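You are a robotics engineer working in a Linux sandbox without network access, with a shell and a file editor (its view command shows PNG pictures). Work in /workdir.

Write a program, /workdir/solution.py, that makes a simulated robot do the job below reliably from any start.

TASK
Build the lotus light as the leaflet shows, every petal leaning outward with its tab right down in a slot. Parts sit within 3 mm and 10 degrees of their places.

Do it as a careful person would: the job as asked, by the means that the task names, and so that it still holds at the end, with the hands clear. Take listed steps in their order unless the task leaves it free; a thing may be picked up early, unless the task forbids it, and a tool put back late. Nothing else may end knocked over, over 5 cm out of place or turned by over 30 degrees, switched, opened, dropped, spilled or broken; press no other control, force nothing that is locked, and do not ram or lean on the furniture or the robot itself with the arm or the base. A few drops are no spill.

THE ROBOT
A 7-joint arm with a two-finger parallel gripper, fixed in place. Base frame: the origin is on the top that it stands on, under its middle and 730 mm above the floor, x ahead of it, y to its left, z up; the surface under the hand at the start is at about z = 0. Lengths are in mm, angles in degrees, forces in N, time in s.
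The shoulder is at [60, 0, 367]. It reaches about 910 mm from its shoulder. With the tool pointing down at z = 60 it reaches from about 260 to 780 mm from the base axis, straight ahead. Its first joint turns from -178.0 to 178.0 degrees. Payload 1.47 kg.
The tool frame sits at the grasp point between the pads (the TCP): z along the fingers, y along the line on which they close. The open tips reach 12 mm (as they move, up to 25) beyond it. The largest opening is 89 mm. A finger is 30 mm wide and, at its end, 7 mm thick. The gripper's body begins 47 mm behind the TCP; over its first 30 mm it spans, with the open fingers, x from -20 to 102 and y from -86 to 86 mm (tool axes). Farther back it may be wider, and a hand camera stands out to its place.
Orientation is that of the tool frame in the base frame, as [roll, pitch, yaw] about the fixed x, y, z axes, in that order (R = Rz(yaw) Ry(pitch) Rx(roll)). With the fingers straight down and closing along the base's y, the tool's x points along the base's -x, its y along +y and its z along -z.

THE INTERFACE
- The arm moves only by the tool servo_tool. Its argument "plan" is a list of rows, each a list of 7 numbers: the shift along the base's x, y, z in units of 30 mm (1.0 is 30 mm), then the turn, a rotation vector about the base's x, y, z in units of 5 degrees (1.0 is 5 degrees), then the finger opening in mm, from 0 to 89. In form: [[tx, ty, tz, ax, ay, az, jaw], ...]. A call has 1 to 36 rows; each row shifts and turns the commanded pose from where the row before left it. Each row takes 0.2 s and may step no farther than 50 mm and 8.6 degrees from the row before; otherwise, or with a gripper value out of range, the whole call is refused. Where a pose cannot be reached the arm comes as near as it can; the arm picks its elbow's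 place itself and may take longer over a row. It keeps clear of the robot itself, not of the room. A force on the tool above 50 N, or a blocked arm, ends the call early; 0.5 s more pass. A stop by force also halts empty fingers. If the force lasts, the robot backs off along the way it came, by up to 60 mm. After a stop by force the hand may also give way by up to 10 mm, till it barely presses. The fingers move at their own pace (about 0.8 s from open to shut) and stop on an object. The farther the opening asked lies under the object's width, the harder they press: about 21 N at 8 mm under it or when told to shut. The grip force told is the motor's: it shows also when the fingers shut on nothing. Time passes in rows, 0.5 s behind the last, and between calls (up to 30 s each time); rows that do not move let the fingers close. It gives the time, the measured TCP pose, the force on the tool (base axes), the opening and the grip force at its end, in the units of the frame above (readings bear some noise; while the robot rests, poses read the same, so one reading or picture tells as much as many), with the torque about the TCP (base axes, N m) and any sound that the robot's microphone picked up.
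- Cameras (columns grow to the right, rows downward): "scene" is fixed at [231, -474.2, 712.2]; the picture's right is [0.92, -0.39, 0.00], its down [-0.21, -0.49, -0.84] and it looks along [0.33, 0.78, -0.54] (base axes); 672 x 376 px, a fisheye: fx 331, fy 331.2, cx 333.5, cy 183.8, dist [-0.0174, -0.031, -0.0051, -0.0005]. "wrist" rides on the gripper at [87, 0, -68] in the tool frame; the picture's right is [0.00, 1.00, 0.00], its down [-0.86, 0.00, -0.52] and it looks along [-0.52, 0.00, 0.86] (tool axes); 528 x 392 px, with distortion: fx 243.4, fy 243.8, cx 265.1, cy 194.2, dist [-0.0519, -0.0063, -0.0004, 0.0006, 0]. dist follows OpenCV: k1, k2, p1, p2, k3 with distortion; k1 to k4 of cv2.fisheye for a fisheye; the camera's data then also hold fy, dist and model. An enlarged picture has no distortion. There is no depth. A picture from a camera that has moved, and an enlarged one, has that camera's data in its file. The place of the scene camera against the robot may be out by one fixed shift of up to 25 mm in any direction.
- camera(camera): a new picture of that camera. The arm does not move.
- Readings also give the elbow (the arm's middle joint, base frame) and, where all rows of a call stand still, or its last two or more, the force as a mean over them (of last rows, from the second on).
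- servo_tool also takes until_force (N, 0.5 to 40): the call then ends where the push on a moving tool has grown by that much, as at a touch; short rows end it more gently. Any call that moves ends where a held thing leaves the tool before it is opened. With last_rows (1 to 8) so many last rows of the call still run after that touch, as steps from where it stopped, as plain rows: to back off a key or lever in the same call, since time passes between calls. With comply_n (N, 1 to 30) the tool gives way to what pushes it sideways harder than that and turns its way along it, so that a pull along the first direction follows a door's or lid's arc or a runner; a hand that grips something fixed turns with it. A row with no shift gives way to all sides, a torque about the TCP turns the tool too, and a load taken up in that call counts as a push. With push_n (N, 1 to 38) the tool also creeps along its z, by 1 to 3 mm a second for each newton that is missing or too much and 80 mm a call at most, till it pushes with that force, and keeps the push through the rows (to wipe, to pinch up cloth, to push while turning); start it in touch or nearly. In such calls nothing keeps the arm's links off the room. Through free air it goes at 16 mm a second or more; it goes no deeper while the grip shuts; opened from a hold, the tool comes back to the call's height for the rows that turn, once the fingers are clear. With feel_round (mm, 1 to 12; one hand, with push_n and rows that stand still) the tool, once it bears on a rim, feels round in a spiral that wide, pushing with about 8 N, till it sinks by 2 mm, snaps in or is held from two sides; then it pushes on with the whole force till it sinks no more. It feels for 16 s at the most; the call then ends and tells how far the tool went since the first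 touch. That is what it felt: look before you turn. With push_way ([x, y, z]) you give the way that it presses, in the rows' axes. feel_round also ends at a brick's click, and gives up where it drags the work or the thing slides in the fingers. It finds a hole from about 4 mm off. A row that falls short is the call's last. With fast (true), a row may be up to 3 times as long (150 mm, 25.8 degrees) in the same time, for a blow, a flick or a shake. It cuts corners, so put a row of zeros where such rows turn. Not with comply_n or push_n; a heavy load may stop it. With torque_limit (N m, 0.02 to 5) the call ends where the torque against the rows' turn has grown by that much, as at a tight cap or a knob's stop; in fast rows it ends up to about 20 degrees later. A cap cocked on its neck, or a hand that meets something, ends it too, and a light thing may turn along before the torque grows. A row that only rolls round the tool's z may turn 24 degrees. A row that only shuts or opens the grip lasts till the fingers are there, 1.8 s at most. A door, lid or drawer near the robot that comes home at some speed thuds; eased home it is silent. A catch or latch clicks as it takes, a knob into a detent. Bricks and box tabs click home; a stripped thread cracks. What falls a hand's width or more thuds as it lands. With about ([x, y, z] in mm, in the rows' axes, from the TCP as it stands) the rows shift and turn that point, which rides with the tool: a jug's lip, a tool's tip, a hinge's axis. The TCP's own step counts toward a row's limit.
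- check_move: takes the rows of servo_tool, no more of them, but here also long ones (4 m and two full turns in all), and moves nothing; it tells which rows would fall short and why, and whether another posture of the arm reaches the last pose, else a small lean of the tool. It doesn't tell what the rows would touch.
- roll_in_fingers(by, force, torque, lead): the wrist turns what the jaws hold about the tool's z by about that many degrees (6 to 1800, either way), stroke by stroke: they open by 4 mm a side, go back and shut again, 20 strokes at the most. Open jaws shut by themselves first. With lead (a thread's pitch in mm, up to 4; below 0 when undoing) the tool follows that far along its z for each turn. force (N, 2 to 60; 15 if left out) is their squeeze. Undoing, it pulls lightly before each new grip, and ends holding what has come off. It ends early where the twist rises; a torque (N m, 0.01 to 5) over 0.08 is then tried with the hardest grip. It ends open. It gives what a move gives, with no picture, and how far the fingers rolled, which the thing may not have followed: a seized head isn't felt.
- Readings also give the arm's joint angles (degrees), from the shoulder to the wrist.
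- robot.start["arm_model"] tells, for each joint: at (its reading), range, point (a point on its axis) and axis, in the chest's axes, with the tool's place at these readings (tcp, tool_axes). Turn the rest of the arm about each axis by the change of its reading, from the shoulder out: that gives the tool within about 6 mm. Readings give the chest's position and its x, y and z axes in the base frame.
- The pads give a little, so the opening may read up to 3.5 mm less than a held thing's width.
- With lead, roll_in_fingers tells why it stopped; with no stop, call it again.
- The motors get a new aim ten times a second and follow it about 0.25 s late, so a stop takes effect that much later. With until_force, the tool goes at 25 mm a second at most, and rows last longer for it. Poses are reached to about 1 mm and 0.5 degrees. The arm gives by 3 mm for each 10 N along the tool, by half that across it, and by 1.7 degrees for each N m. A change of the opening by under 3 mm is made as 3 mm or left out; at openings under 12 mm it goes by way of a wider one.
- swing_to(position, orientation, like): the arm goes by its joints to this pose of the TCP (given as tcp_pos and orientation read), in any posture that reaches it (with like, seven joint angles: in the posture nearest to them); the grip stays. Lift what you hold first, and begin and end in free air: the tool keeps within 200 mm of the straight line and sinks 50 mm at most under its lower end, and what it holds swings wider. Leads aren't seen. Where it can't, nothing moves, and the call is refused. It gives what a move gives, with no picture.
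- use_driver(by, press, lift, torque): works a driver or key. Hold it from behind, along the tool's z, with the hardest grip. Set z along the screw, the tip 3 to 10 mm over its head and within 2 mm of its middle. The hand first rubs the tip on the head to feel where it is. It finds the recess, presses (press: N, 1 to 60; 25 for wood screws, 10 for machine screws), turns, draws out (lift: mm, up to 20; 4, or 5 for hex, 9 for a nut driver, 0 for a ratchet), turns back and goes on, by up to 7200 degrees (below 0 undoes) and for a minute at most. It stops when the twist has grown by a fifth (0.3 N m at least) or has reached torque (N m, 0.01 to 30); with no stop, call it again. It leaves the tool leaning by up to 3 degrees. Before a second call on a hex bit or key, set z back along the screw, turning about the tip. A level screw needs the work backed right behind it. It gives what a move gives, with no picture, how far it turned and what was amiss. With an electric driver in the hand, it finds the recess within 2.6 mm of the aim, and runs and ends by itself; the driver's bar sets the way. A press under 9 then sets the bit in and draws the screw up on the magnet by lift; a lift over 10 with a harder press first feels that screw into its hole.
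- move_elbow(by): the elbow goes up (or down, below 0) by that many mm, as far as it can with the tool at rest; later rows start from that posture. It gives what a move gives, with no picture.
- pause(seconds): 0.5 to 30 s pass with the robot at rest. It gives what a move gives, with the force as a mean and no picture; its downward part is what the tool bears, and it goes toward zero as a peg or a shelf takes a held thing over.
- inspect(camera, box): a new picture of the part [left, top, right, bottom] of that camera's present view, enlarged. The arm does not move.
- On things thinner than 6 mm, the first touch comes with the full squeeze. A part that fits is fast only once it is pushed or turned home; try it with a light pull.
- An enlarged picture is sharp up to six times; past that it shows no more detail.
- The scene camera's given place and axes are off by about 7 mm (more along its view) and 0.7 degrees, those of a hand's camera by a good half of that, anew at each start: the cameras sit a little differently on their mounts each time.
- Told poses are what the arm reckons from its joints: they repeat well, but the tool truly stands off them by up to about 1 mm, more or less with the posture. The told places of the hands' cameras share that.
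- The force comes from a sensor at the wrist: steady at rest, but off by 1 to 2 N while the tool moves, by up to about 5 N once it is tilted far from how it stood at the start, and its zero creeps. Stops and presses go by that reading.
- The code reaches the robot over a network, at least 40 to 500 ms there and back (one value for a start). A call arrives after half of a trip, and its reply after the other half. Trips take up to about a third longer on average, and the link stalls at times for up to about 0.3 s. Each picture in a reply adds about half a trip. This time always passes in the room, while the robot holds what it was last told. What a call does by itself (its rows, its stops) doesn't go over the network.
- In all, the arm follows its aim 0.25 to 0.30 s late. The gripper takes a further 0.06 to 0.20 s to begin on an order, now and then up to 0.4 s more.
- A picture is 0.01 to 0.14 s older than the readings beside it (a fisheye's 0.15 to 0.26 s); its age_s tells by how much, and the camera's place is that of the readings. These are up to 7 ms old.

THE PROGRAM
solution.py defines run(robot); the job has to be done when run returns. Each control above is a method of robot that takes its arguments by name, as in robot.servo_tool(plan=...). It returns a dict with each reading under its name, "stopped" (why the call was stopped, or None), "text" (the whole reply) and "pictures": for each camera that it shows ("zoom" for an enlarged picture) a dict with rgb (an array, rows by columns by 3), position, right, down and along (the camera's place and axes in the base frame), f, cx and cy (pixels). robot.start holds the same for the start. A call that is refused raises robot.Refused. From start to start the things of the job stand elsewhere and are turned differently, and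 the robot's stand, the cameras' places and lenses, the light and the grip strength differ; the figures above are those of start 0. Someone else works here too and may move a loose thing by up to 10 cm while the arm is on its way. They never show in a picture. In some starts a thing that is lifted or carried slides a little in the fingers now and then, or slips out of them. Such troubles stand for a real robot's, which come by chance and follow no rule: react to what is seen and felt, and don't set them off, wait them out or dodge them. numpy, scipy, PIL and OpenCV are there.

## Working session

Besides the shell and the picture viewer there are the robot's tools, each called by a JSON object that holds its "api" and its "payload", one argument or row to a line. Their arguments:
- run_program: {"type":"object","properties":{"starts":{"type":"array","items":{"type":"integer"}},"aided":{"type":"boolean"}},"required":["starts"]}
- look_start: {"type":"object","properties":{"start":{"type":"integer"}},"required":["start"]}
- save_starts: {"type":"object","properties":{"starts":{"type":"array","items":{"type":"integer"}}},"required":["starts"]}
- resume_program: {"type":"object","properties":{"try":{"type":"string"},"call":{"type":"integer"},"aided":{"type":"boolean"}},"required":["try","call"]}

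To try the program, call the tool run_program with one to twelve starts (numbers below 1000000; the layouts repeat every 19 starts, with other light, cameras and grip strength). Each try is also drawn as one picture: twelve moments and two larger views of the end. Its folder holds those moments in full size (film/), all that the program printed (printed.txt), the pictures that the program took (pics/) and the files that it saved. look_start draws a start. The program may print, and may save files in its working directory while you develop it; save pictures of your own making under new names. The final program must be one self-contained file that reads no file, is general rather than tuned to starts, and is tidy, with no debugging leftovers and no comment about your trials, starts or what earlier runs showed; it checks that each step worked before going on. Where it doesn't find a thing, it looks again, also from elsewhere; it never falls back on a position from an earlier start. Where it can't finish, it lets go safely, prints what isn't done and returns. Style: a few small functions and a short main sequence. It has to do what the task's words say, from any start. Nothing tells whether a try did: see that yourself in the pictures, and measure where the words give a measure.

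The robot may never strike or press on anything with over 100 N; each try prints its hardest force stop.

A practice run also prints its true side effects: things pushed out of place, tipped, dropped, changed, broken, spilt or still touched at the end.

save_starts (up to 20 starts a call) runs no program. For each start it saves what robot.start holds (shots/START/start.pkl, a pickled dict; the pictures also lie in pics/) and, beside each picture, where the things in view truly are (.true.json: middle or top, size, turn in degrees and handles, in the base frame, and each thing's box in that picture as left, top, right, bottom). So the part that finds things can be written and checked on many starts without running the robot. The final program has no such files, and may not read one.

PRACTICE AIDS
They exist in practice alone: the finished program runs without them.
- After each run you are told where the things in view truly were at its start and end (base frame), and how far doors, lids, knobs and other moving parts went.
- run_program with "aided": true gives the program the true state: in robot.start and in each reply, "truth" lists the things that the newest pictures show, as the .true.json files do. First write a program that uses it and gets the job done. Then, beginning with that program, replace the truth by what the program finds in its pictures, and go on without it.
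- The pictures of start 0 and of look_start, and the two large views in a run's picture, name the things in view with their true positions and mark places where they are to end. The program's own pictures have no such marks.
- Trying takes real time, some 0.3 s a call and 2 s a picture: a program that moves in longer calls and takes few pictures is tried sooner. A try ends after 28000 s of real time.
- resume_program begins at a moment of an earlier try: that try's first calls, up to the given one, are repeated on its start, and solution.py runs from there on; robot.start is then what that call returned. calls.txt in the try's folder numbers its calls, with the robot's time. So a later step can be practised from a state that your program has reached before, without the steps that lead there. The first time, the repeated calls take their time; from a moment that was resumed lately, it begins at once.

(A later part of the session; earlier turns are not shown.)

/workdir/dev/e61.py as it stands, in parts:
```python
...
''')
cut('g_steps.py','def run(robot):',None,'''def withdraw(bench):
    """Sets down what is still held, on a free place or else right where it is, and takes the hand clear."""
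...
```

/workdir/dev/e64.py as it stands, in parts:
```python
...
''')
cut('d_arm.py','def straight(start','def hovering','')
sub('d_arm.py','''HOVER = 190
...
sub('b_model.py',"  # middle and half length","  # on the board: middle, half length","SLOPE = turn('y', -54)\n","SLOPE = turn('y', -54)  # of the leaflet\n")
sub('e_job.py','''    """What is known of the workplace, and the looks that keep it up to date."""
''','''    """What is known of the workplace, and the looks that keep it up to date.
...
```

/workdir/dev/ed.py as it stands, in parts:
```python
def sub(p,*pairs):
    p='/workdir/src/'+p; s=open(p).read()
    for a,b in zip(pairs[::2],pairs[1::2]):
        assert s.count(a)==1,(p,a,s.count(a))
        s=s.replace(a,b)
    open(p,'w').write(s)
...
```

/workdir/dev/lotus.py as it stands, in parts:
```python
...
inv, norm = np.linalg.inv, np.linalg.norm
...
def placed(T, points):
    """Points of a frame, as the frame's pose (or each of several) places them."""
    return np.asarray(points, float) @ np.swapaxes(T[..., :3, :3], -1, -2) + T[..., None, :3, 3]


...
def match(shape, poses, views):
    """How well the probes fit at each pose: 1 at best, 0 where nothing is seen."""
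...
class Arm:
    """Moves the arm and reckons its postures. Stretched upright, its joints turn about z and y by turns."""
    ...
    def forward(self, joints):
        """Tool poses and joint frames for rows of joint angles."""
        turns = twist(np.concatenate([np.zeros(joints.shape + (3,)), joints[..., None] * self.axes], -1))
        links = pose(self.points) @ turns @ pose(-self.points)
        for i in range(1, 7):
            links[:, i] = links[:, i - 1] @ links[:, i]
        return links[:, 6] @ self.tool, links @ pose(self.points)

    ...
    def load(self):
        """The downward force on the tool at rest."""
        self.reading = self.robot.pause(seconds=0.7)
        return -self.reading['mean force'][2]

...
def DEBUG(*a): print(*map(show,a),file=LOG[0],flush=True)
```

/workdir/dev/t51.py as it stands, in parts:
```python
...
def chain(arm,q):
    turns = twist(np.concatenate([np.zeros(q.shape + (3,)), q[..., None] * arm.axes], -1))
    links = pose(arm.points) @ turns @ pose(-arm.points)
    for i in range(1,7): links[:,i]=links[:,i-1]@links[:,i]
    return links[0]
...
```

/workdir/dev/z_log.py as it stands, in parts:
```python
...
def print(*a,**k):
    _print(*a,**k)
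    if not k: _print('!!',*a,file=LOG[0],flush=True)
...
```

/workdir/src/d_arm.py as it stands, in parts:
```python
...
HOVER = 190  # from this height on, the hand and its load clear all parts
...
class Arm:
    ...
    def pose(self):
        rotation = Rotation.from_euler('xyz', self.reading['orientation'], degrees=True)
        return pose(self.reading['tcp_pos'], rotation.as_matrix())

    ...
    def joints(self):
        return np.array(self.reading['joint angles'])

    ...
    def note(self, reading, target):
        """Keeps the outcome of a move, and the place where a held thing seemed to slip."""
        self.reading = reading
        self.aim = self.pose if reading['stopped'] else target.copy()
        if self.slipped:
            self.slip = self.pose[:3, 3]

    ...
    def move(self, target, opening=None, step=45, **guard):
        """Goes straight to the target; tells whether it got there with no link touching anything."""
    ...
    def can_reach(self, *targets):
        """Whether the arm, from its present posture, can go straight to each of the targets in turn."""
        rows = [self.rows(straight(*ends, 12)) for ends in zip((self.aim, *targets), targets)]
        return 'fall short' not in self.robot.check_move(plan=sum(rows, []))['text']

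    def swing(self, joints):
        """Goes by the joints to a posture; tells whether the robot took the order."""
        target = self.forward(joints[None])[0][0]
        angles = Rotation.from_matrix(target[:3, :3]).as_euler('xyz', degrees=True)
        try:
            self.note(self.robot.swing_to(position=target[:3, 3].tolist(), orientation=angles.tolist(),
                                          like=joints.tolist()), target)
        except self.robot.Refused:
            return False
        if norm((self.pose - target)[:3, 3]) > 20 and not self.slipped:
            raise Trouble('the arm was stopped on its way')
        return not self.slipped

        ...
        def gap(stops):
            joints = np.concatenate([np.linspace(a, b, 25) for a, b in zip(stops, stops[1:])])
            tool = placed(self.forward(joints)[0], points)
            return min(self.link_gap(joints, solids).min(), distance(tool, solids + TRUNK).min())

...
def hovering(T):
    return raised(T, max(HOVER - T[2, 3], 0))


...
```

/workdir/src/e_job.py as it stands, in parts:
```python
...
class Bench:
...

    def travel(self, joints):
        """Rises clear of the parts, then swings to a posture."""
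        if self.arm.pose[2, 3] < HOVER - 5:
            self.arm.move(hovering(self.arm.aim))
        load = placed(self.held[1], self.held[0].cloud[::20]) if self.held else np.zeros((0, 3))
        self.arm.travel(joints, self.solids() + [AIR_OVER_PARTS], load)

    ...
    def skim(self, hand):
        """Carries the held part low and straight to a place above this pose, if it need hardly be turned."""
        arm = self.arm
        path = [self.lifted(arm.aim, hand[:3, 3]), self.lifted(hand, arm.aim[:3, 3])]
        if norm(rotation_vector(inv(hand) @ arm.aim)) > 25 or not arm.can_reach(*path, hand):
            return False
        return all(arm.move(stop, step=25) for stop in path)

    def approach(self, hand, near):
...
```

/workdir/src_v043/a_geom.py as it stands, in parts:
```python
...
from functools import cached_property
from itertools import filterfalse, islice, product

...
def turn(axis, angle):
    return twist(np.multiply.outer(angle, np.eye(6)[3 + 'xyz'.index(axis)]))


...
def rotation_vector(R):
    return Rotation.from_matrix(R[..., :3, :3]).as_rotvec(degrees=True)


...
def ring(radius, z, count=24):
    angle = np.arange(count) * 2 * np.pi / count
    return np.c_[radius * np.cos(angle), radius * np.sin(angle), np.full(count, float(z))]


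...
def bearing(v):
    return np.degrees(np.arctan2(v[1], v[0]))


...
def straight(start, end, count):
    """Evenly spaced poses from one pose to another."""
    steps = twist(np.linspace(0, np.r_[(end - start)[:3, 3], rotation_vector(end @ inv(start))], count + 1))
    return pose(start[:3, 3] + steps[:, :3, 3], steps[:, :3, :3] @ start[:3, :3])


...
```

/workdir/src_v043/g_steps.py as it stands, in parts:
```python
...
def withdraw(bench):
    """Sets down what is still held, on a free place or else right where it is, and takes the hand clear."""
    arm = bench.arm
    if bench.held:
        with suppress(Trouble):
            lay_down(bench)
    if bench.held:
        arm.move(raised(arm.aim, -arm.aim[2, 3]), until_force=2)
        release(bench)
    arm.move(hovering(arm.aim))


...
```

```bash
cd /workdir; cat > dev/z_esc.py <<'EOF'
import pickle as _p
def run(robot):
    s=dict(_p.load(open('/workdir/runs/048_start82/state.pkl','rb'))['start']) if False else None
    r=robot.pause(seconds=0.5); print(r['joint angles'],r['elbow'],r['tcp_pos'])
    def chk():
        for d in ([0,0,1],[0.15,0,1],[0.3,0,1],[0.6,0,1]):
            print('  ',d, robot.check_move(plan=[d+[0,0,0,42]]*3)['text'][:130])
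    chk()
    r=robot.servo_tool(plan=[[0,0,1,0,0,0,42]]*3); print(r['joint angles'],r['elbow'],r['tcp_pos'],r['stopped'],r['text'][:200]); chk()
    p=robot.inspect(camera='scene',box=[250,0,520,200])['pictures']['zoom']; cv2.imwrite('my_zoom.png',p['rgb'][...,::-1])
    for by in (30,30,-30,-30,-30):
        r=robot.move_elbow(by=by); print(by,r['joint angles'],r['elbow'],r['tcp_pos'],r['stopped']); chk()
EOF
cat src/a_geom.py dev/z_esc.py > solution.py; grep -n "robot's body" runs/048_start78/log.txt runs/048_start80/log.txt runs/041_start54/log.txt | cut -c1-200;  grep -n "reach " runs/042_start0/log.txt | head -3 | cut -c1-100
```

```text
runs/048_start78/log.txt:41:  move 92.50 short by [ 0.59 -0.09 26.89] stopped in row 8: the arm was blocked (arm near the robot's body); the []
runs/048_start80/log.txt:69:  move 115.90 short by [  0.    -0.1  -20.46]  [out of reach, approached as far as the arm can: row 3 (row 3: the arm would meet the robot's body; short by 10.0 mm and 0.0 
runs/041_start54/log.txt:387:  move 457.00 short by [ 0.48 -0.84  6.65] stopped in row 2: the arm was blocked (arm near the robot's body); the []
runs/041_start54/log.txt:398:  move 462.20 short by [ 0.12 -0.64  6.49] stopped in row 4: the arm was blocked (arm near the robot's body); the []
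runs/041_start54/log.txt:474:  move 533.90 short by [-0.13 -0.03  4.53] stopped in row 2: the arm was blocked (arm near the robot's body); the []
33:  reach 1 True [-94.  -2.  66. 144.   2.  36. -96.]
42:  reach 3 True [-72.  27.  38. 141. -45.  23. -61.]
104:  reach 1 True [ 107.   21.  -56.  125. -152.  -44.  122.]
```

{"api": "resume_program", "payload": {
  "try": "048_start82",
  "call": 74
}}

```text
start 82: the program ran to its end; ended at 141 s after 36 calls; force stops 0; side effects: none; picture: runs/050_start82/film.png
truly, at the start (base frame, mm): electric tea light middle [450.0, -116.0, 25.0], turned -98.0 degrees; pink lotus petal middle [180.0, 312.0, 10.0], turned 147.0 degrees; pink lotus petal middle [314.0, 297.0, 40.0], turned -90.0 degrees; pink lotus petal middle [404.0, 297.0, 40.0], turned -90.0 degrees; pink lotus petal middle [269.0, 187.0, 40.0], turned -90.0 degrees; pink lotus petal middle [359.0, 187.0, 40.0], turned -90.0 degrees; white lotus petal middle [224.0, -390.0, 45.0], turned -90.0 degrees; white lotus petal middle [314.0, -390.0, 45.0], turned -90.0 degrees; white lotus petal middle [404.0, -390.0, 45.0], turned -90.0 degrees; white lotus petal middle [269.0, -290.0, 45.0], turned -90.0 degrees; white lotus petal middle [359.0, -290.0, 45.0], turned -90.0 degrees; lotus leaflet middle [596.0, -53.0, 133.0], turned -91.0 degrees; lotus project board middle [324.0, -50.0, 11.0], turned -90.0 degrees; lotus base middle [289.0, -50.0, 16.0], turned -90.0 degrees
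truly, at the end (base frame, mm): electric tea light middle [289.0, -49.0, 37.0], turned -99.0 degrees; pink lotus petal middle [180.0, 312.0, 10.0], turned 147.0 degrees; pink lotus petal middle [314.0, 297.0, 40.0], turned -90.0 degrees; pink lotus petal middle [404.0, 297.0, 40.0], turned -90.0 degrees; pink lotus petal middle [269.0, 187.0, 40.0], turned -90.0 degrees; pink lotus petal middle [359.0, 187.0, 40.0], turned -90.0 degrees; white lotus petal middle [224.0, -390.0, 45.0], turned -90.0 degrees; white lotus petal middle [404.0, -390.0, 45.0], turned -90.0 degrees; lotus base middle [289.0, -50.0, 16.0], turned -90.0 degrees; lotus project board middle [324.0, -50.0, 11.0], turned -90.0 degrees; lotus leaflet middle [596.0, -53.0, 133.0], turned -91.0 degrees
0 mm and 0.0 degrees; another posture of the
   [0.15, 0, 1] every row is in reach
   [0.3, 0, 1] every row is in reach
   [0.6, 0, 1] every row is in reach
[-128.7, 81.3, 89.7, 168.1, -88.2, 81.4, 123.4] [-79.9, -259.0, 410.9] [289.5, -55.9, 115.2] None t: 128.0
tcp_pos: [289.5, -55.9, 115.2]
orientation: [179.9, 0.2, -84.2]
force: [0.1, 0.2, -0.1]
ft_torque: [-0.03, 0.01, -0.01]
width: 42.3
finger_force: 0.0
joint angles: [-128.7, 81.3, 89.7, 168.1,
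   [0, 0, 1] would fall short: row 1, 2, 3 (row 1: the arm would meet the robot's body; short by 30.0 mm and 0.0 degrees; another posture of th
   [0.15, 0, 1] every row is in reach
   [0.3, 0, 1] every row is in reach
   [0.6, 0, 1] every row is in reach
30 [-128.6, 81.1, 89.7, 168.0, -88.1, 81.4, 123.5] [-79.0, -258.9, 411.8] [289.3, -55.8, 115.1] None
   [0, 0, 1] would fall short: row 1, 2, 3 (row 1: the arm would meet the robot's body; short by 30.0 mm and 0.0 degrees; another posture of th
   [0.15, 0, 1] every row is in reach
   [0.3, 0, 1] every row is in reach
   [0.6, 0, 1] every row is in reach
30 [-128.6, 81.1, 89.7, 168.0, -88.1, 81.4, 123.5] [-79.0, -258.9, 411.8] [289.3, -55.8, 115.1] None
   [0, 0, 1] would fall short: row 1, 2, 3 (row 1: the arm would meet the robot's body; short by 30.0 mm and 0.0 degrees; another posture of th
   [0.15, 0, 1] every row is in reach
   [0.3, 0, 1] every row is in reach
   [0.6, 0, 1] every row is in reach
-30 [-128.6, 84.7, 89.6, 168.0, -89.0, 84.8, 123.5] [-81.0, -261.0, 394.1] [289.4, -55.0, 116.3] None
   [0, 0, 1] would fall short: row 1, 2, 3 (row 1: the arm would meet the robot's body; short by 28.0 mm and 0.0 degrees; another posture of th
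   [0.15, 0, 1] every row is in reach
   [0.3, 0, 1] every row is in reach
   [0.6, 0, 1] every row is in reach
-30 [-128.7, 88.4, 89.0, 168.0, -90.3, 88.3, 123.5] [-81.9, -260.9, 374.1] [289.3, -55.0, 116.2] None
   [0, 0, 1] would fall short: row 1, 2, 3 (row 1: the arm would meet the robot's body; short by 28.0 mm and 0.0 degrees; another posture of th
   [0.15, 0, 1] every row is in reach
   [0.3, 0, 1] every row is in reach
   [0.6, 0, 1] every row is in reach
-30 [-128.6, 88.4, 89.1, 168.0, -90.3, 88.3, 123.6] [-81.8, -262.0, 374.0] [289.3, -55.0, 116.2] None
   [0, 0, 1] would fall short: row 1, 2, 3 (row 1: the arm would meet the robot's body; short by 28.0 mm and 0.0 degrees; another posture of th
   [0.15, 0, 1] every row is in reach
   [0.3, 0, 1] every row is in reach
   [0.6, 0, 1] every row is in reach
```

View /workdir/runs/050_start82/my_zoom.png

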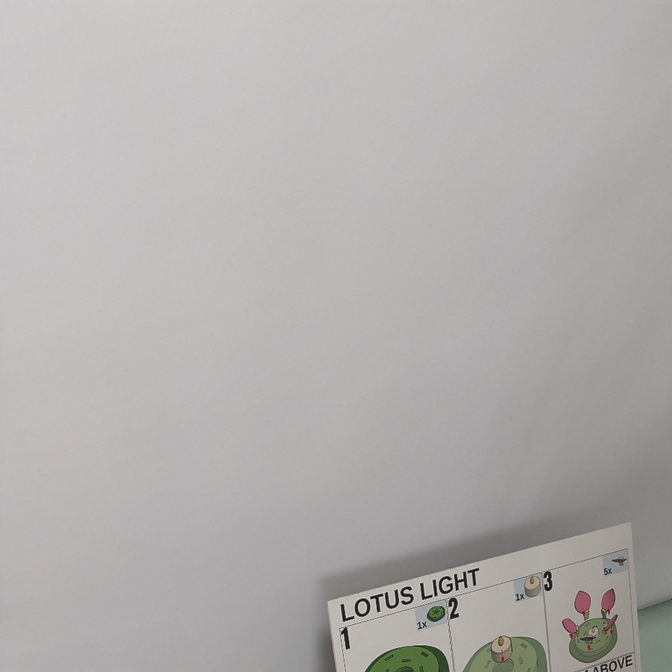

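```bash
cd /workdir; head -3 runs/050_start82/printed.txt; for r in 041_start54 038_start20 038_start25 038_start26 048_start78 048_start80; do echo $r; grep -n "  reach\|robot's body" runs/$r/log.txt | grep -B1 "robot's body" | cut -c1-120; done
```

```text
[-123.4, 36.1, 87.4, 168.4, -76.4, 37.3, 121.0] [8.1, -174.9, 601.9] [289.0, -54.9, 93.2]
   [0, 0, 1] would fall short: row 1, 2, 3 (row 1: the arm would meet the robot's body; short by 7.0 mm and 0.0 degrees; another posture of the
   [0.15, 0, 1] every row is in reach
041_start54
370:  reach 3 True [ -93.   25.   36.  135.  -28.   29. -124.]
387:  move 457.00 short by [ 0.48 -0.84  6.65] stopped in row 2: the arm was blocked (arm near the robot's body); the []
398:  move 462.20 short by [ 0.12 -0.64  6.49] stopped in row 4: the arm was blocked (arm near the robot's body); the []
--
462:  reach 3 True [ -90.   22.   45.  143.  -33.   26. -106.]
474:  move 533.90 short by [-0.13 -0.03  4.53] stopped in row 2: the arm was blocked (arm near the robot's body); the []
038_start20
156:  reach 3 True [-81.  38.  84. 168. -79.  38. -57.]
157:  move 330.20 short by [ -0.08  -0.12 -24.68]  [out of reach, approached as far as the arm can: row 2 (row 2: the ar
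038_start25
727:  reach 1 True [ -98.  -21.   61.  153. -152.  -41.   87.]
771:  move 942.10 short by [-0.16  0.75  7.  ]  [out of reach, approached as far as the arm can: row 3 (row 3: the arm w
038_start26
32:  reach 3 True [-82.  14.  55. 146. -25.  28.  60.]
39:  move 100.30 short by [ 0.01 -0.22 18.62] stopped in row 10: the arm was blocked (arm near the robot's body); th []
048_start78
34:  reach 3 True [-94.  18.  58. 143. -31.  31.  47.]
41:  move 92.50 short by [ 0.59 -0.09 26.89] stopped in row 8: the arm was blocked (arm near the robot's body); the []
048_start80
35:  reach 3 True [-97. -27. 137. 143.  49.  25. -34.]
69:  move 115.90 short by [  0.    -0.1  -20.46]  [out of reach, approached as far as the arm can: row 3 (row 3: the arm
```

```bash
cd /workdir/dev; python - <<'EOF'
from vis import *
import types,re
st=pickle.load(open('/workdir/runs/044_start68/state.pkl','rb'))
arm=Arm(types.SimpleNamespace(start=st['start'])); print(arm.limits)
rows=[]
for f in glob.glob('/workdir/runs/04[0148]_*/log.txt')+glob.glob('/workdir/runs/03[89]_*/log.txt'):
    for l in open(f):
        m=re.match(r'  reach (\d) (\w+) \[(.*)\]',l)
        if m: rows.append((int(m[1]),m[2]=='True',*map(float,m[3].split())))
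R=np.array(rows); print(len(R))
for k in (1,3):
    for ok in (1,0):
        s=R[(R[:,0]==k)&(R[:,1]==ok)]; print(k,ok,len(s),np.histogram(s[:,5],[0,140,150,155,160,164,168,172,200])[0])
def info(q):
    F=arm.forward(np.array([q],float))[1][0]; balls=np.concatenate([placed(F[j],m) for j,m in arm.BALLS.items()])
    L=placed(inv(F[1]),balls[6:]); return np.round(norm(F[4,:3,3]-F[0,:3,3])), L.round().astype(int).tolist()
for q in ([-128.7,81.3,89.7,168.1,-88.2,81.4,123.4],[-123.4,36.1,87.4,168.4,-76.4,37.3,121.0],[-81,38,84,168,-79,38,-57]): print(q,*info(q))
for r in R[(R[:,5]>165)][:25]: print(r[:2],r[2:],info(r[2:])[0])
EOF
```

```text
[[-175. -116. -175.   -3. -175.  -95. -175.]
 [ 175.  118.  175.  181.  175.  178.  175.]]
1505
1 1 1333 [884 239  59  43  43  35  26   4]
1 0 3 [0 1 0 1 0 0 1 0]
3 1 167 [143  20   1   0   0   0   2   1]
3 0 2 [0 0 2 0 0 0 0 0]
[-128.7, 81.3, 89.7, 168.1, -88.2, 81.4, 123.4] 201.0 [[2, 218, 80], [3, 244, 29], [3, 253, -15], [0, 184, -29], [-15, 215, -99], [39, 215, -107], [86, 214, -114]]
[-123.4, 36.1, 87.4, 168.4, -76.4, 37.3, 121.0] 199.0 [[19, 215, 79], [24, 240, 28], [24, 249, -16], [5, 183, -30], [-52, 223, -65], [-19, 223, -110], [8, 222, -148]]
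[-81, 38, 84, 168, -79, 38, -57] 201.0 [[30, 215, 80], [36, 241, 29], [37, 250, -15], [16, 184, -29], [-39, 225, -65], [-5, 225, -109], [23, 224, -146]]
[1. 1.] [ 58. -31. -29. 166. -30.  60. -16.] 212.0
[1. 1.] [ 68. -34. -41. 166. -14.  55.  49.] 212.0
[1. 1.] [  -1.  -40.   35.  171.   30.   49. -130.] 186.0
[3. 1.] [-80.  34.  84. 168. -74.  33. -60.] 201.0
[1. 1.] [-20. -31.  16. 167.  20.  58.  18.] 206.0
[1. 1.] [  -7.  -37.  -29.  171.  -19.   46. -108.] 186.0
[1. 1.] [ 19. -31. -29. 166. -29.  58. -21.] 212.0
[1. 1.] [ -23.  -35.   -8.  172.   -4.   44. -116.] 180.0
[3. 1.] [ -16.   -7.  -13.  174.    2.   14. -121.] 170.0
[1. 1.] [ -5. -34. -22. 168. -21.  61.  -9.] 201.0
[1. 1.] [ 90. -48. -54. 170. -47.  48. -11.] 191.0
[1. 1.] [  2. -38. -44. 166. -35.  60. -10.] 212.0
[1. 1.] [ 22. -43. -78. 168. 144.  14. 156.] 201.0
[1. 1.] [ 86. -43. -48. 170. -40.  45. -14.] 191.0
[1. 1.] [ -8. -31. -22. 169. -16.  42.  76.] 196.0
[1. 1.] [ 59. -41. -43. 170. -29.  49. -91.] 191.0
[1. 1.] [ -20.  -34.  -19.  170.    0.   46. -126.] 191.0
[1. 1.] [ -7. -32.  32. 168.  39.  72. -54.] 201.0
[1. 0.] [ -7. -34.  31. 168.  38.  73. -54.] 201.0
[1. 1.] [ 51. -36. -35. 171.   5.  60. -25.] 186.0
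[1. 1.] [-20. -32.  16. 169.  -6.  52. -44.] 196.0
[1. 1.] [-20. -32.  20. 167.  20.  59.  12.] 206.0
[1. 1.] [ 31. -37. -39. 167. -17.  57.  40.] 206.0
[1. 1.] [ 87. -45. -50. 171. -42.  45. -14.] 186.0
[1. 1.] [ -10.  -15.  -43.  169.   66.   54. -150.] 196.0
```

```bash
cd /workdir/dev; python - <<'EOF'
from vis import *
import re
out=[]
for f in glob.glob('/workdir/runs/04[01248]_*/log.txt')+glob.glob('/workdir/runs/03[389]_*/log.txt'):
    L=open(f).read().split('\n')
    for i,l in enumerate(L):
        m=re.match(r'  reach 3 True \[(.*)\]',l)
        if not m: continue
        q=list(map(float,m[1].split())); name=next((x.split()[1] for x in L[i:i+4] if x.startswith('place')),'?')
        seg=[]
        for x in L[i+1:]:
            if x.startswith('PICK') or x.startswith('  reach'): break
            seg.append(x)
        ph=next((x for x in seg if x.startswith('photo')),None)
        if not ph: continue
        n=int(ph.split()[1])
        try: H=pickle.load(open(f.replace('log.txt',f'v{n:03d}.pkl'),'rb'))['hand']
        except Exception: continue
        d=norm(placed(H,[0,0,-190])[0][:2]-[60,0])
        out.append((round(d),name,q[2],q[4],sum("robot's body" in x for x in seg)>0,f.split('/')[-2]))
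out.sort()
print(len(out),sum(o[0]<290 for o in out), [ (n,sum(o[1]==n for o in out)) for n in ('tea','pink','white')])
print(' '.join(f"{o[0]}{o[1][0]}({o[2]:.0f}){'***' if o[4] else ''}" for o in out if o[0]<330 or o[4]))
EOF
```

```text
192 107 [('tea', 67), ('pink', 57), ('white', 66)]
204p(-3) 216p(30) 216p(32) 217p(32) 218p(32) 221t(-39) 227t(-38) 227t(-35) 229t(40) 230t(40) 232t(55)*** 233t(-111) 233t(32) 235t(40) 236t(38)*** 237t(38) 237t(43)*** 238p(-28) 238p(-21) 238w(-109) 239t(54) 239t(58)*** 240p(-30) 241t(-99) 241t(37) 241w(28)*** 242p(-22) 243p(-28) 243t(-36) 243t(34) 243w(36)*** 243w(45)*** 244p(-28) 245p(-30) 245w(-106) 246p(-23) 246t(-109) 247t(40) 248p(-31) 248p(-29) 248p(-18) 249p(-29) 249t(33) 250p(-26) 251p(-32) 251t(21) 251t(24) 252p(20) 252t(-41) 252w(-33) 253t(137)*** 254w(37) 255p(22) 255t(-136) 255t(-40) 255t(-27) 255t(133) 256p(-112) 256w(-40) 257w(39) 258w(33) 258w(40) 258w(48) 259t(41) 259w(47) 261w(38) 261w(45) 262w(35) 262w(46) 263p(-35) 263w(35) 264w(34) 264w(42) 265w(36) 267p(-7) 267w(42) 267w(44) 268w(44) 269t(39) 270p(-34) 271p(-36) 271p(-34) 271w(43) 272t(-33) 272t(33) 272t(36) 273t(-34) 274p(-36) 274p(-33) 274t(-39) 274w(36) 275t(-35) 275t(-31) 275t(34) 276w(36) 277t(-34) 277t(35) 277w(37) 277w(74) 278t(44) 278w(37) 278w(75) 279w(34) 280t(-40) 281t(-39) 282w(37) 283w(37) 295p(-45) 297p(-44) 299p(-43) 299p(-43) 301p(-44) 301p(-40) 301p(-40) 307p(-40) 308w(34) 309w(31) 310w(31) 310w(34) 310w(35) 310w(38) 311w(33) 311w(34) 312w(35) 314w(-5) 433p(84)***
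```

```bash
cd /workdir/dev; python - <<'EOF'
from ed import *
sub('d_arm.py',
"self.aim = self.pose if reading['stopped'] else target.copy()",
"self.aim = self.pose if reading['stopped'] or 'out of reach' in reading['text'] else target.copy()",
"rows = [self.rows(straight(*ends, 12)) for ends in zip((self.aim, *targets), targets)]",
"rows = [self.rows(straight(*ends, 9)) for ends in zip((self.aim, *targets), targets)]",
'''    def swing(self, joints):
''','''    def is_cramped(self, target):
        """Whether going straight to the target may bring the wrist round to the side where the shoulder bulges."""
        flange = placed(target @ inv(self.tool), self.points[6])[0]
        return self.joints[2] > 0 and norm((flange - self.points[0])[:2]) < 260

    def swing(self, joints):
''')
sub('e_job.py',
'''    def travel(self, joints):
        """Rises clear of the parts, then swings to a posture."""
        if self.arm.pose[2, 3] < HOVER - 5:
            self.arm.move(hovering(self.arm.aim))
''','''    def rise(self):
        """Lifts the hand clear of the parts; aslant, if the arm cannot go straight up."""
        arm, top, height = self.arm, hovering(self.arm.aim), HOVER - self.arm.aim[2, 3]
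        if height > 5:
            ways = placed(turn('z', bearing(top[:3, 3])), ring(height, 0, 8))
            aslant = (pose(slope * way) @ top for slope, way in product((0.2, 0.5, 1), ways))
            goals = chain([top], (goal for goal in aslant if self.gap(goal[None], arm.width) > 5))
            arm.move(next(filter(arm.can_reach, goals), top))

    def travel(self, joints):
        """Rises clear of the parts, then swings to a posture."""
        self.rise()
''',
'''        if norm(rotation_vector(inv(hand) @ arm.aim)) > 25 or not arm.can_reach(*path, hand):
            return False
        return all(arm.move(stop, step=25) for stop in path)
''','''        if norm(rotation_vector(inv(hand) @ arm.aim)) > 25 or arm.is_cramped(hand):
            return False
        return arm.can_reach(*path, hand, hovering(hand)) and all(arm.move(stop, step=25) for stop in path)
''')
sub('a_geom.py',"from itertools import filterfalse, islice, product","from itertools import chain, filterfalse, islice, product")
sub('g_steps.py',"    arm.move(hovering(arm.aim))\n","    bench.rise()\n")
EOF
grep -n "chain" ../src/*.py; cat >> z_log.py <<'EOF'
_at=Arm.travel
def atravel(self,goal,*a):
    try: _at(self,goal,*a)
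    except Trouble as e: DEBUG('NOWAY',str(e),self.joints.round(),goal.round(),self.pose); raise
Arm.travel=atravel
EOF
cat > z_esc.py <<'EOF'
# escape test: the low carry is allowed where it used to get stuck
Arm.is_cramped=lambda self,T: False
_c2=Arm.can_reach
Arm.can_reach=lambda self,*T: _c2(self,*T[:3])
_ts=take_step
def take_step(b):
    if len(b.seated)>=2: raise SystemError
    _ts(b)
_run=run
def run(robot):
    try: _run(robot)
    except SystemError: print('test over')
EOF
cd /workdir; sh dev/build.sh z_esc.py; python -m py_compile solution.py; n=$(grep -n '!!' runs/048_start86/log.txt | head -1 | cut -d: -f1); grep -n "PICK\|!!\|  move\|^lay\|^place\|  seen" runs/048_start86/log.txt | awk -F: -v a=$n '$1>a-15 && $1<a+100' | cut -c1-200; for s in 76 78; do n=$(grep -n 'no longer' runs/048_start$s/log.txt | head -1 | cut -d: -f1); sh dev/f.sh 048_start$s $((n-6)) $((n+16)); done
```

```text
../src/a_geom.py:11:from itertools import chain, filterfalse, islice, product
../src/e_job.py:66:            goals = chain([top], (goal for goal in aslant if self.gap(goal[None], arm.width) > 5))
157:PICK pink petal [ 31.77 256.9   22.35]<[-89.4  -2.8   1.2] hold 0 [-5.   0.  12.5]<[0. 0. 0.] lean 3.05 16.60
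160:  seen [ 0.92  2.84 -0.01]<[-0.3 -0.5  0.4] 0.16
161:!! Looking again: the pink petal is no longer where it was.
169:PICK pink petal [ 34.35 255.54  22.34]<[-89.   -3.3   0.9] hold 0 [-5.   0.  12.5]<[  0. -15.   0.] lean 11.75 18.96
172:  seen [-2.75  2.22 -0.24]<[-0.4  1.9 -0.6] 0.61
174:  seen [-2.63  3.17 -1.31]<[-0.5  1.8 -0.8] 0.71
181:place pink petal [12.03 -0.18 44.  ]<[-179.6   11.6  179.4] True True
202:  move 332.60 short by [0.55 0.09 1.1 ] stopped in row 4: the force on the tool changed by as much as was aske []
212:PICK pink petal [ 80.39 366.84  22.33]<[-89.5  -0.1   2.2] hold 0 [-5.   0.  12.5]<[ 0. -5.  0.] lean 5.37 20.88
215:  seen [-1.84  0.9  -1.12]<[ 0.1  0.  -1.3] 0.76
217:  seen [-2.17  0.75 -1.74]<[ 0.1  0.8 -1.3] 0.78
226:place pink petal [16.7  -0.26 41.26]<[-179.4    2.4  179.2] True True
247:  move 400.10 short by [-0.25  0.28  1.42] stopped in row 4: the force on the tool changed by as much as was aske []
257:PICK pink petal [-98.25 346.87  20.29]<[123.6  36.1  -3.8] hold 0 [-8.5  0.  15.5]<[180.  70.   0.] lean 33.92 26.00
260:  seen [-0.61  1.18 -0.13]<[-0.1  0.1  0.3] 0.10
== 048_start76
562: base [-2.9 -2.35 0.33]<[1.1 0.1 0. ] 0.60
563: sits white petal [ 0.19 -0.25 0. ]<[-0.1 1.2 0.1] 0.89
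564:PICK white petal [ -95.34 -313.26 55.43]<[-76. -60.7 156.3] hold 10 [-5. 0. 20.47]<[180. -20. 180.] lean 43.99 66.75
565: reach 1 True [ 31. -29. -79. 155. -96. 63. 118.]
566:photo 137 734.90 [ 234.9 -347.7 189.8]<[-86.8 -41.7 164.8]
567: seen [-0.07 0.31 -0.05]<[0. 0. 0.] 0.10
568:!! Looking again: the white petal is no longer where it was.
569:photo 138 742.10 [ 310.1 -306.9 328.7]<[ 35. 15.1 -179.9]
570:photo 139 744.20 [ 229.5 -264.5 328.3]<[ 90.4 15.1 180. ]
571:photo 140 754.20 [ 283.5 -401.5 337.4]<[ 145. -15.1 -179.9]
574:PICK white petal [-100.1 -329.45 22.39]<[-89.9 2.2 0.1] hold 0 [ 6. 0. 14.62]<[0. 0. 0.] lean 2.24 71.25
575: reach 1 True [-104. 8. 36. 134. -6. 42. -154.]
576:photo 141 767.50 [ 223.1 -396.5 189.7]<[ 90. -2.4 -179.9]
577: seen [ 0.14 -0.05 0.01]<[ 0. -0.1 -0.2] 0.77
578:photo 142 768.80 [ 223.8 -397.4 110.3]<[ 90.4 -2.3 -179.9]
579: seen [0.42 0.28 0.12]<[ 0.2 -0.1 0. ] 0.73
580: closed 33.50 3.50 [-0.10 0.00 0.20]
582:photo 143 790.30 [ 223.4 -396.8 93.3]<[ 90.4 -2.2 180. ]
583: held [ 0.15 -0.25 -0.79]<[-0.8 0.1 -0.5] 0.84 33.50 3.90
584: leg [-106. 8. 38. 134. -6. 42. -154.] [ -92. -36. 65. 157. -136. -49. 150.] z 190.00 299.00 lean 45 len 720.00 372.00
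== 048_start78
510: base [ 0.09 0.4 -0.12]<[ 0.1 -0. -0. ] 0.91
511: sits white petal [-0.17 -0.26 -0.51]<[-0.2 0.5 -0.4] 0.85
512:PICK white petal [ 160.95 -303.88 10.84]<[59.7 77.2 3.1] hold 2 [-8.5 0. 22. ]<[ 0. 70. 0.] lean 7.24 47.66
513: reach 1 True [-24. 26. -15. 108. -1. 47. 87.]
514:photo 128 596.60 [ 481.7 -357. 189.8]<[-124.2 -7.4 179.4]
515: seen [-0.01 -2.44 0.04]<[ 0.4 -0.3 -1.4] 0.12
516:!! Looking again: the white petal is no longer where it was.
517:photo 129 601.50 [ 497.7 -345.6 343.6]<[ 34.2 -0.1 179.7]
518:photo 130 603.60 [ 484.4 -254.9 327.7]<[ 89.1 15.1 -179.9]
519:photo 131 612.10 [ 402.1 -296.4 328. ]<[ 144. 15. -179.7]
522:PICK white petal [ 165.22 -302.07 11.72]<[65.8 79.3 9.4] hold 2 [-8.5 0. 22. ]<[ -0. 80. 180.] lean 20.62 54.42
523: reach 1 True [ -73. 33. 31. 101. 4. 55. -103.]
524:photo 132 627.90 [ 491. -348.3 189.9]<[ 54.8 -20.7 -178. ]
525: seen [0.89 0.16 0.22]<[-0.3 0.6 -0.5] 0.84
526:photo 133 629.20 [ 491.3 -348.3 80.5]<[ 55.6 -19.8 -178.6]
527: seen [ 0.82 -1.99 0.06]<[-0.5 1.3 -0.7] 0.89
528: closed 11.50 13.70 [-0.80 -0.20 0.80]
530:place white petal [-11.39 0. 21.05]<[178.7 -79.9 1.2] False False
531: reach 1 True [-34. 16. 13. 121. -21. 67. 155.]
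```

{"api": "run_program", "payload": {
  "starts": [82,0]
}}

```text
start 82: the program ran to its end; ended at 209 s after 134 calls; force stops 0; side effects: none; picture: runs/051_start82/film.png
truly, at the start (base frame, mm): electric tea light middle [450.0, -116.0, 25.0], turned -98.0 degrees; pink lotus petal middle [180.0, 312.0, 10.0], turned 147.0 degrees; pink lotus petal middle [314.0, 297.0, 40.0], turned -90.0 degrees; pink lotus petal middle [404.0, 297.0, 40.0], turned -90.0 degrees; pink lotus petal middle [269.0, 187.0, 40.0], turned -90.0 degrees; pink lotus petal middle [359.0, 187.0, 40.0], turned -90.0 degrees; white lotus petal middle [224.0, -390.0, 45.0], turned -90.0 degrees; white lotus petal middle [314.0, -390.0, 45.0], turned -90.0 degrees; white lotus petal middle [404.0, -390.0, 45.0], turned -90.0 degrees; white lotus petal middle [269.0, -290.0, 45.0], turned -90.0 degrees; white lotus petal middle [359.0, -290.0, 45.0], turned -90.0 degrees; lotus leaflet middle [596.0, -53.0, 133.0], turned -91.0 degrees; lotus project board middle [324.0, -50.0, 11.0], turned -90.0 degrees; lotus base middle [289.0, -50.0, 16.0], turned -90.0 degrees
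truly, at the end (base frame, mm): electric tea light middle [289.0, -48.0, 37.0], turned -95.0 degrees; pink lotus petal middle [180.0, 312.0, 10.0], turned 147.0 degrees; pink lotus petal middle [314.0, 297.0, 40.0], turned -90.0 degrees; pink lotus petal middle [404.0, 297.0, 40.0], turned -90.0 degrees; pink lotus petal middle [350.0, -93.0, 44.0], turned -36.0 degrees; pink lotus petal middle [359.0, 187.0, 40.0], turned -90.0 degrees; white lotus petal middle [224.0, -390.0, 45.0], turned -90.0 degrees; white lotus petal middle [314.0, -390.0, 45.0], turned -90.0 degrees; white lotus petal middle [269.0, -290.0, 45.0], turned -90.0 degrees; white lotus petal middle [359.0, -290.0, 45.0], turned -90.0 degrees; lotus project board middle [324.0, -50.0, 11.0], turned -90.0 degrees; lotus base middle [289.0, -48.0, 16.0], turned -90.0 degrees; lotus leaflet middle [596.0, -53.0, 133.0], turned -91.0 degrees
test over

start 0: the program ran to its end; ended at 187 s after 122 calls; force stops 0; side effects: none; picture: runs/051_start0/film.png
truly, at the start (base frame, mm): electric tea light middle [407.0, -196.0, 25.0], turned -118.0 degrees; pink lotus petal middle [404.0, 297.0, 40.0], turned -90.0 degrees; pink lotus petal middle [269.0, 187.0, 40.0], turned -90.0 degrees; pink lotus petal middle [359.0, 187.0, 40.0], turned -90.0 degrees; white lotus petal middle [224.0, -390.0, 45.0], turned -90.0 degrees; white lotus petal middle [314.0, -390.0, 45.0], turned -90.0 degrees; white lotus petal middle [505.0, -340.0, 6.0], turned 44.0 degrees; white lotus petal middle [269.0, -290.0, 45.0], turned -90.0 degrees; white lotus petal middle [359.0, -290.0, 45.0], turned -90.0 degrees; lotus leaflet middle [589.0, -50.0, 133.0], turned -90.0 degrees;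 lotus project board middle [324.0, -50.0, 11.0], turned -90.0 degrees; lotus base middle [289.0, -50.0, 16.0], turned -90.0 degrees
truly, at the end (base frame, mm): electric tea light middle [288.0, -50.0, 37.0], turned -110.0 degrees; pink lotus petal middle [350.0, -95.0, 44.0], turned -36.0 degrees; pink lotus petal middle [269.0, 187.0, 40.0], turned -90.0 degrees; pink lotus petal middle [359.0, 187.0, 40.0], turned -90.0 degrees; white lotus petal middle [224.0, -390.0, 45.0], turned -90.0 degrees; white lotus petal middle [314.0, -390.0, 45.0], turned -90.0 degrees; white lotus petal middle [505.0, -340.0, 6.0], turned 44.0 degrees; white lotus petal middle [269.0, -290.0, 45.0], turned -90.0 degrees; white lotus petal middle [359.0, -290.0, 45.0], turned -90.0 degrees; lotus project board middle [324.0, -50.0, 11.0], turned -90.0 degrees; lotus base middle [288.0, -50.0, 16.0], turned -90.0 degrees; lotus leaflet middle [589.0, -50.0, 133.0], turned -90.0 degrees
test over
```

```bash
cd /workdir; for s in 82 0; do grep -n "reach\|  move\|NOWAY\|LEAN\|^photo 2[2-4] " runs/051_start$s/log.txt | cut -c1-130 | head -16; echo; done; for d in runs/048_* runs/044_* runs/041_* runs/040_*; do echo "$(basename $d) $(grep '^calib' $d/log.txt) $(grep '^base' $d/log.txt | sed 's/board.*mount/mount/; s/grey.*//; s/  */ /g') seen $(grep '  seen' $d/log.txt | sed 's/[][<]/ /g' | awk '{s+=sqrt($2*$2+$3*$3+$4*$4);n++} END{printf "%.1f", s/n}')"; done
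```

```text
29:  reach 1 True [-96.   3.  81. 142.  -9.  37. -77.]
38:  reach 3 True [-64.  30.  42. 138. -49.  27. -49.]
55:  move 112.70 short by [-0.01 -0.07  3.37] stopped in row 4: the force on the tool changed by as much as was aske []
67:photo 22 119.70 [289.3 -47.2  63.4]<[ 73.2   0.9 180. ]
71:  move 122.00 short by [0.16 0.69 3.2 ] stopped in row 5: the force on the tool changed by as much as was aske []
73:photo 23 122.00 [289.7 -46.5  59.8]<[ 73.2   0.9 180. ]
78:photo 24 124.00 [291.  -43.   54.8]<[ 72.2   1.5 179.5]
86:  reach 1 True [-31.  -7.  26. 176.   8.  10. -87.]
98:  reach 1 True [ 110.   17.  -80.  138. -152.  -42.  100.]
109:  reach 1 True [  81.   27.  -52.  143. -128.  -28.   74.]
111:  reach 1 True [  44.   21.  -72.  133. -152.  -44.  -12.]
133:  move 204.40 short by [ 0.71 -0.78  1.22] stopped in row 4: the force on the tool changed by as much as was aske []

27:  reach 1 True [-100.   -2.   72.  143.    4.   37.  -54.]
36:  reach 3 True [-74.  28.  40. 139. -45.  26. -17.]
58:  move 111.00 short by [0.17 0.12 2.47] stopped in row 2: the force on the tool changed by as much as was aske []
65:photo 22 114.90 [293.1 -46.1  94.2]<[ 29.9   0.5 179.9]
68:  reach 1 True [-120.   34.   88.  168.  -75.   36.    9.]
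69:NOWAY the arm found no way to its next place [-130.   75.  112.  166.  -65.   81.    8.] [30. 13. 13. 99. -0. 83.  9.] [293.8 -
70:NOWAY the arm found no way to its next place [-130.   75.  112.  166.  -65.   81.    8.] [ 39. -16.   5. 130.   2.  65.   9.] [
71:photo 23 127.80 [470.3 361.6 291.4]<[  33.9   30.3 -179.9]
72:photo 24 130.10 [326.8 362.6 328.5]<[  89.2   15.1 -179.9]
86:  reach 1 True [ 111.   19.  -61.  129. -150.  -40.  120.]
95:  reach 1 True [  88.   28.  -41.  135. -128.  -28.   94.]
97:  reach 1 True [  31.   22.  -61.  128. -153.  -49.  -12.]

048_start75 calibration 6 0.23 base [288.9 149.74 26.13]<[0.1 0. 0. ] mount [ -1.75 -35.23 -98.66]<[-0.3 -0.2 0.1]  seen 1.0
048_start76 calibration 6 0.11 base [289.21 -50.31 25.99]<[72.1 0. 0. ] mount [ -1.37 -39.6 -102.96]<[-0.3 -0.2 -0.3]  seen 0.9
048_start77 calibration 6 0.15 base [451.9 -43.46 26.02]<[45.1 0. 0. ] mount [ 1.18 -36.41 -103.44]<[-0.5 -0.2 -0.1]  seen 1.0
048_start78 calibration 6 0.39 base [288.27 -49.89 26.03]<[70.9 0. 0. ] mount [ 0.31 -39.56 -105.84]<[ 0.8 -0.8 -0.3]  seen 2.7
048_start79 calibration 6 0.16 base [451.97 -43.36 26. ]<[-26.7 0. 0. ] mount [ -3.64 -39.89 -106.34]<[0.5 0.1 0. ]  seen 1.2
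048_start80 calibration 6 0.36 base [239.76 168.75 26.01]<[45.7 0. 0. ] mount [ -2.23 -40.91 -100.81]<[-0.3 0.3 0.1]  seen 1.4
048_start81 calibration 6 0.52 base [ 288.74 -349.88 26. ]<[72.1 0. 0. ] mount [ 2.95 -37.46 -102.77]<[-0.2 0.3 -0.2]  seen 1.4
048_start82 calibration 6 0.21 base [288.89 -49.57 26.1 ]<[72.3 0. 0. ] mount [ -1.33 -36.11 -89.61]<[-0.3 0.4 0.3]  seen 0.5
048_start86 calibration 6 0.70 base [ 289.56 -350.19 26.18]<[70.8 0. 0. ] mount [ 6.05 -40. -88.98]<[ 1. -1. -0.5]  seen 3.0
048_start87 calibration 6 0.15 base [ 288.92 -149.26 25.94]<[0.1 0. 0. ] mount [ -2.26 -37.9 -109.98]<[-0.2 0. 0.2]  seen 0.9
044_start67 calibration 6 0.25 base [ 288.86 -349.49 25.98]<[-0.2 0. 0. ] mount [ -4. -38.48 -104.42]<[ 0.1 -0.2 0.2]  seen 1.3
044_start68 calibration 6 0.14 base [ 288.83 -149.68 26.07]<[0.5 0. 0. ] mount [ -0.56 -40.87 -104.33]<[-0.5 0.4 -0.4]  seen 1.1
041_start51  base [ 289.19 -149.74 25.98]<[72. 0. 0.] mount [ 0.45 -42.03 -101.77]<[-0.3 0.4 0.4]  seen 0.7
041_start52  base [ 289.18 -150.23 25.91]<[-0.6 0. 0. ] mount [ 2.73 -38.16 -103.61]<[ 0.6 0.1 -0.1]  seen 1.3
041_start53  base [288.04 -99.56 26.21]<[-0. 0. 0.] mount [ -3.2 -39.83 -105.39]<[-0. -0.2 -0.4]  seen 1.1
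041_start54  base [288.73 -0.03 26.03]<[71.7 0. 0. ] mount [ -0.79 -34.12 -96.86]<[ 0.5 -0.1 -0. ]  seen 0.9
041_start55  base [289.12 -99.63 26.24]<[71.8 0. 0. ] mount [ -2.75 -38.49 -104.28]<[-0.3 -0.1 0. ]  seen 0.9
041_start56  base [288.64 149.73 26.07]<[0.1 0. 0. ] mount [ -2.04 -42.91 -101.92]<[-0.2 0.2 -0. ]  seen 0.8
041_start57  base [289.01 -49.19 26.1 ]<[-0.2 0. 0. ] mount [ 2.96 -41.32 -94.3 ]<[-0.1 -0.4 -0.2]  seen 2.5
041_start58  base [451.65 -43.33 26.04]<[45.3 0. 0. ] mount [ -3.49 -40.78 -101.44]<[-0.4 0.1 -0. ]  seen 1.0
041_start59  base [288.82 -49.81 25.82]<[0.1 0. 0. ] mount [ -1.53 -38.99 -105.6 ]<[-0.1 -0. -0.1]  seen 1.0
041_start60  base [452.03 -42.76 26.03]<[-27.7 0. 0. ] mount [ -0.74 -36.91 -109.88]<[ 0.8 0.1 -0.2]  seen 1.9
041_start61  base [239.25 168.82 25.94]<[-26.5 0. 0. ] mount [ -1.36 -38.63 -100.72]<[-0.2 0. 0.2]  seen 1.1
041_start62  base [ 289.09 -349.78 25.99]<[-0.5 0. 0. ] mount [ 1.04 -38.81 -105.71]<[ 0.3 -0.1 0.1]  seen 1.6
040_start39  base [451.94 -42.83 26.05]<[44.7 0. 0. ] mount [ -1.89 -40.68 -98.77]<[-0. -0.4 0.1]  seen 1.7
040_start40  base [289.12 -49.88 26.01]<[72.4 0. 0. ] mount [ -3.06 -37.76 -101.36]<[-0.6 0.4 -0.2]  seen 2.3
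040_start41  base [451.84 -43.18 26.06]<[-26.9 0. 0. ] mount [ 2.46 -40.08 -106.24]<[ 0.3 -0.1 0.1]  seen 1.1
040_start42  base [240.4 169.47 26.1 ]<[-27.3 0. 0. ] mount [ 4.23 -34.47 -105.09]<[0.3 0.3 0. ]  seen 1.0
040_start43  base [ 288.51 -349.4 25.98]<[0.4 0. 0. ] mount [ 3.08 -39.79 -101.43]<[-0.2 0.1 -0.6]  seen 1.0
040_start44  base [288.44 -49.72 26.06]<[0.3 0. 0. ] mount [ 4.06 -41.53 -100.39]<[ 0. 0.1 -0. ]  seen 1.0
040_start45  base [289.09 -0.11 25.99]<[71.1 0. 0. ] mount [ 2.63 -42.03 -105.21]<[ 0.7 -0.5 -0.1]  seen 1.9
040_start46  base [289.17 150.09 25.88]<[71.1 0. 0. ] mount [ -1.09 -37.33 -102.1 ]<[ 1.1 -0.6 0.1]  seen 3.0
040_start47  base [289.19 -99.63 26.14]<[-0.1 0. 0. ] mount [ 1.81 -38.73 -100.42]<[0.1 0.1 0. ]  seen 1.0
040_start48  base [ 289.13 -349.9 26.05]<[-0.3 0. 0. ] mount [ 1.02 -38.74 -108.83]<[-0. -0.6 -0.2]  seen 1.2
040_start49  base [ 288.69 -150.73 26.17]<[72.5 0. 0. ] mount [ 0.52 -37.91 -105.42]<[-0.5 0.4 -0.3]  seen 1.7
040_start50  base [275.11 133.79 25.91]<[-27.2 0. 0. ] mount [ 0.15 -37.25 -98.34]<[ 0.2 -0.1 -0.1]  seen 0.9
```

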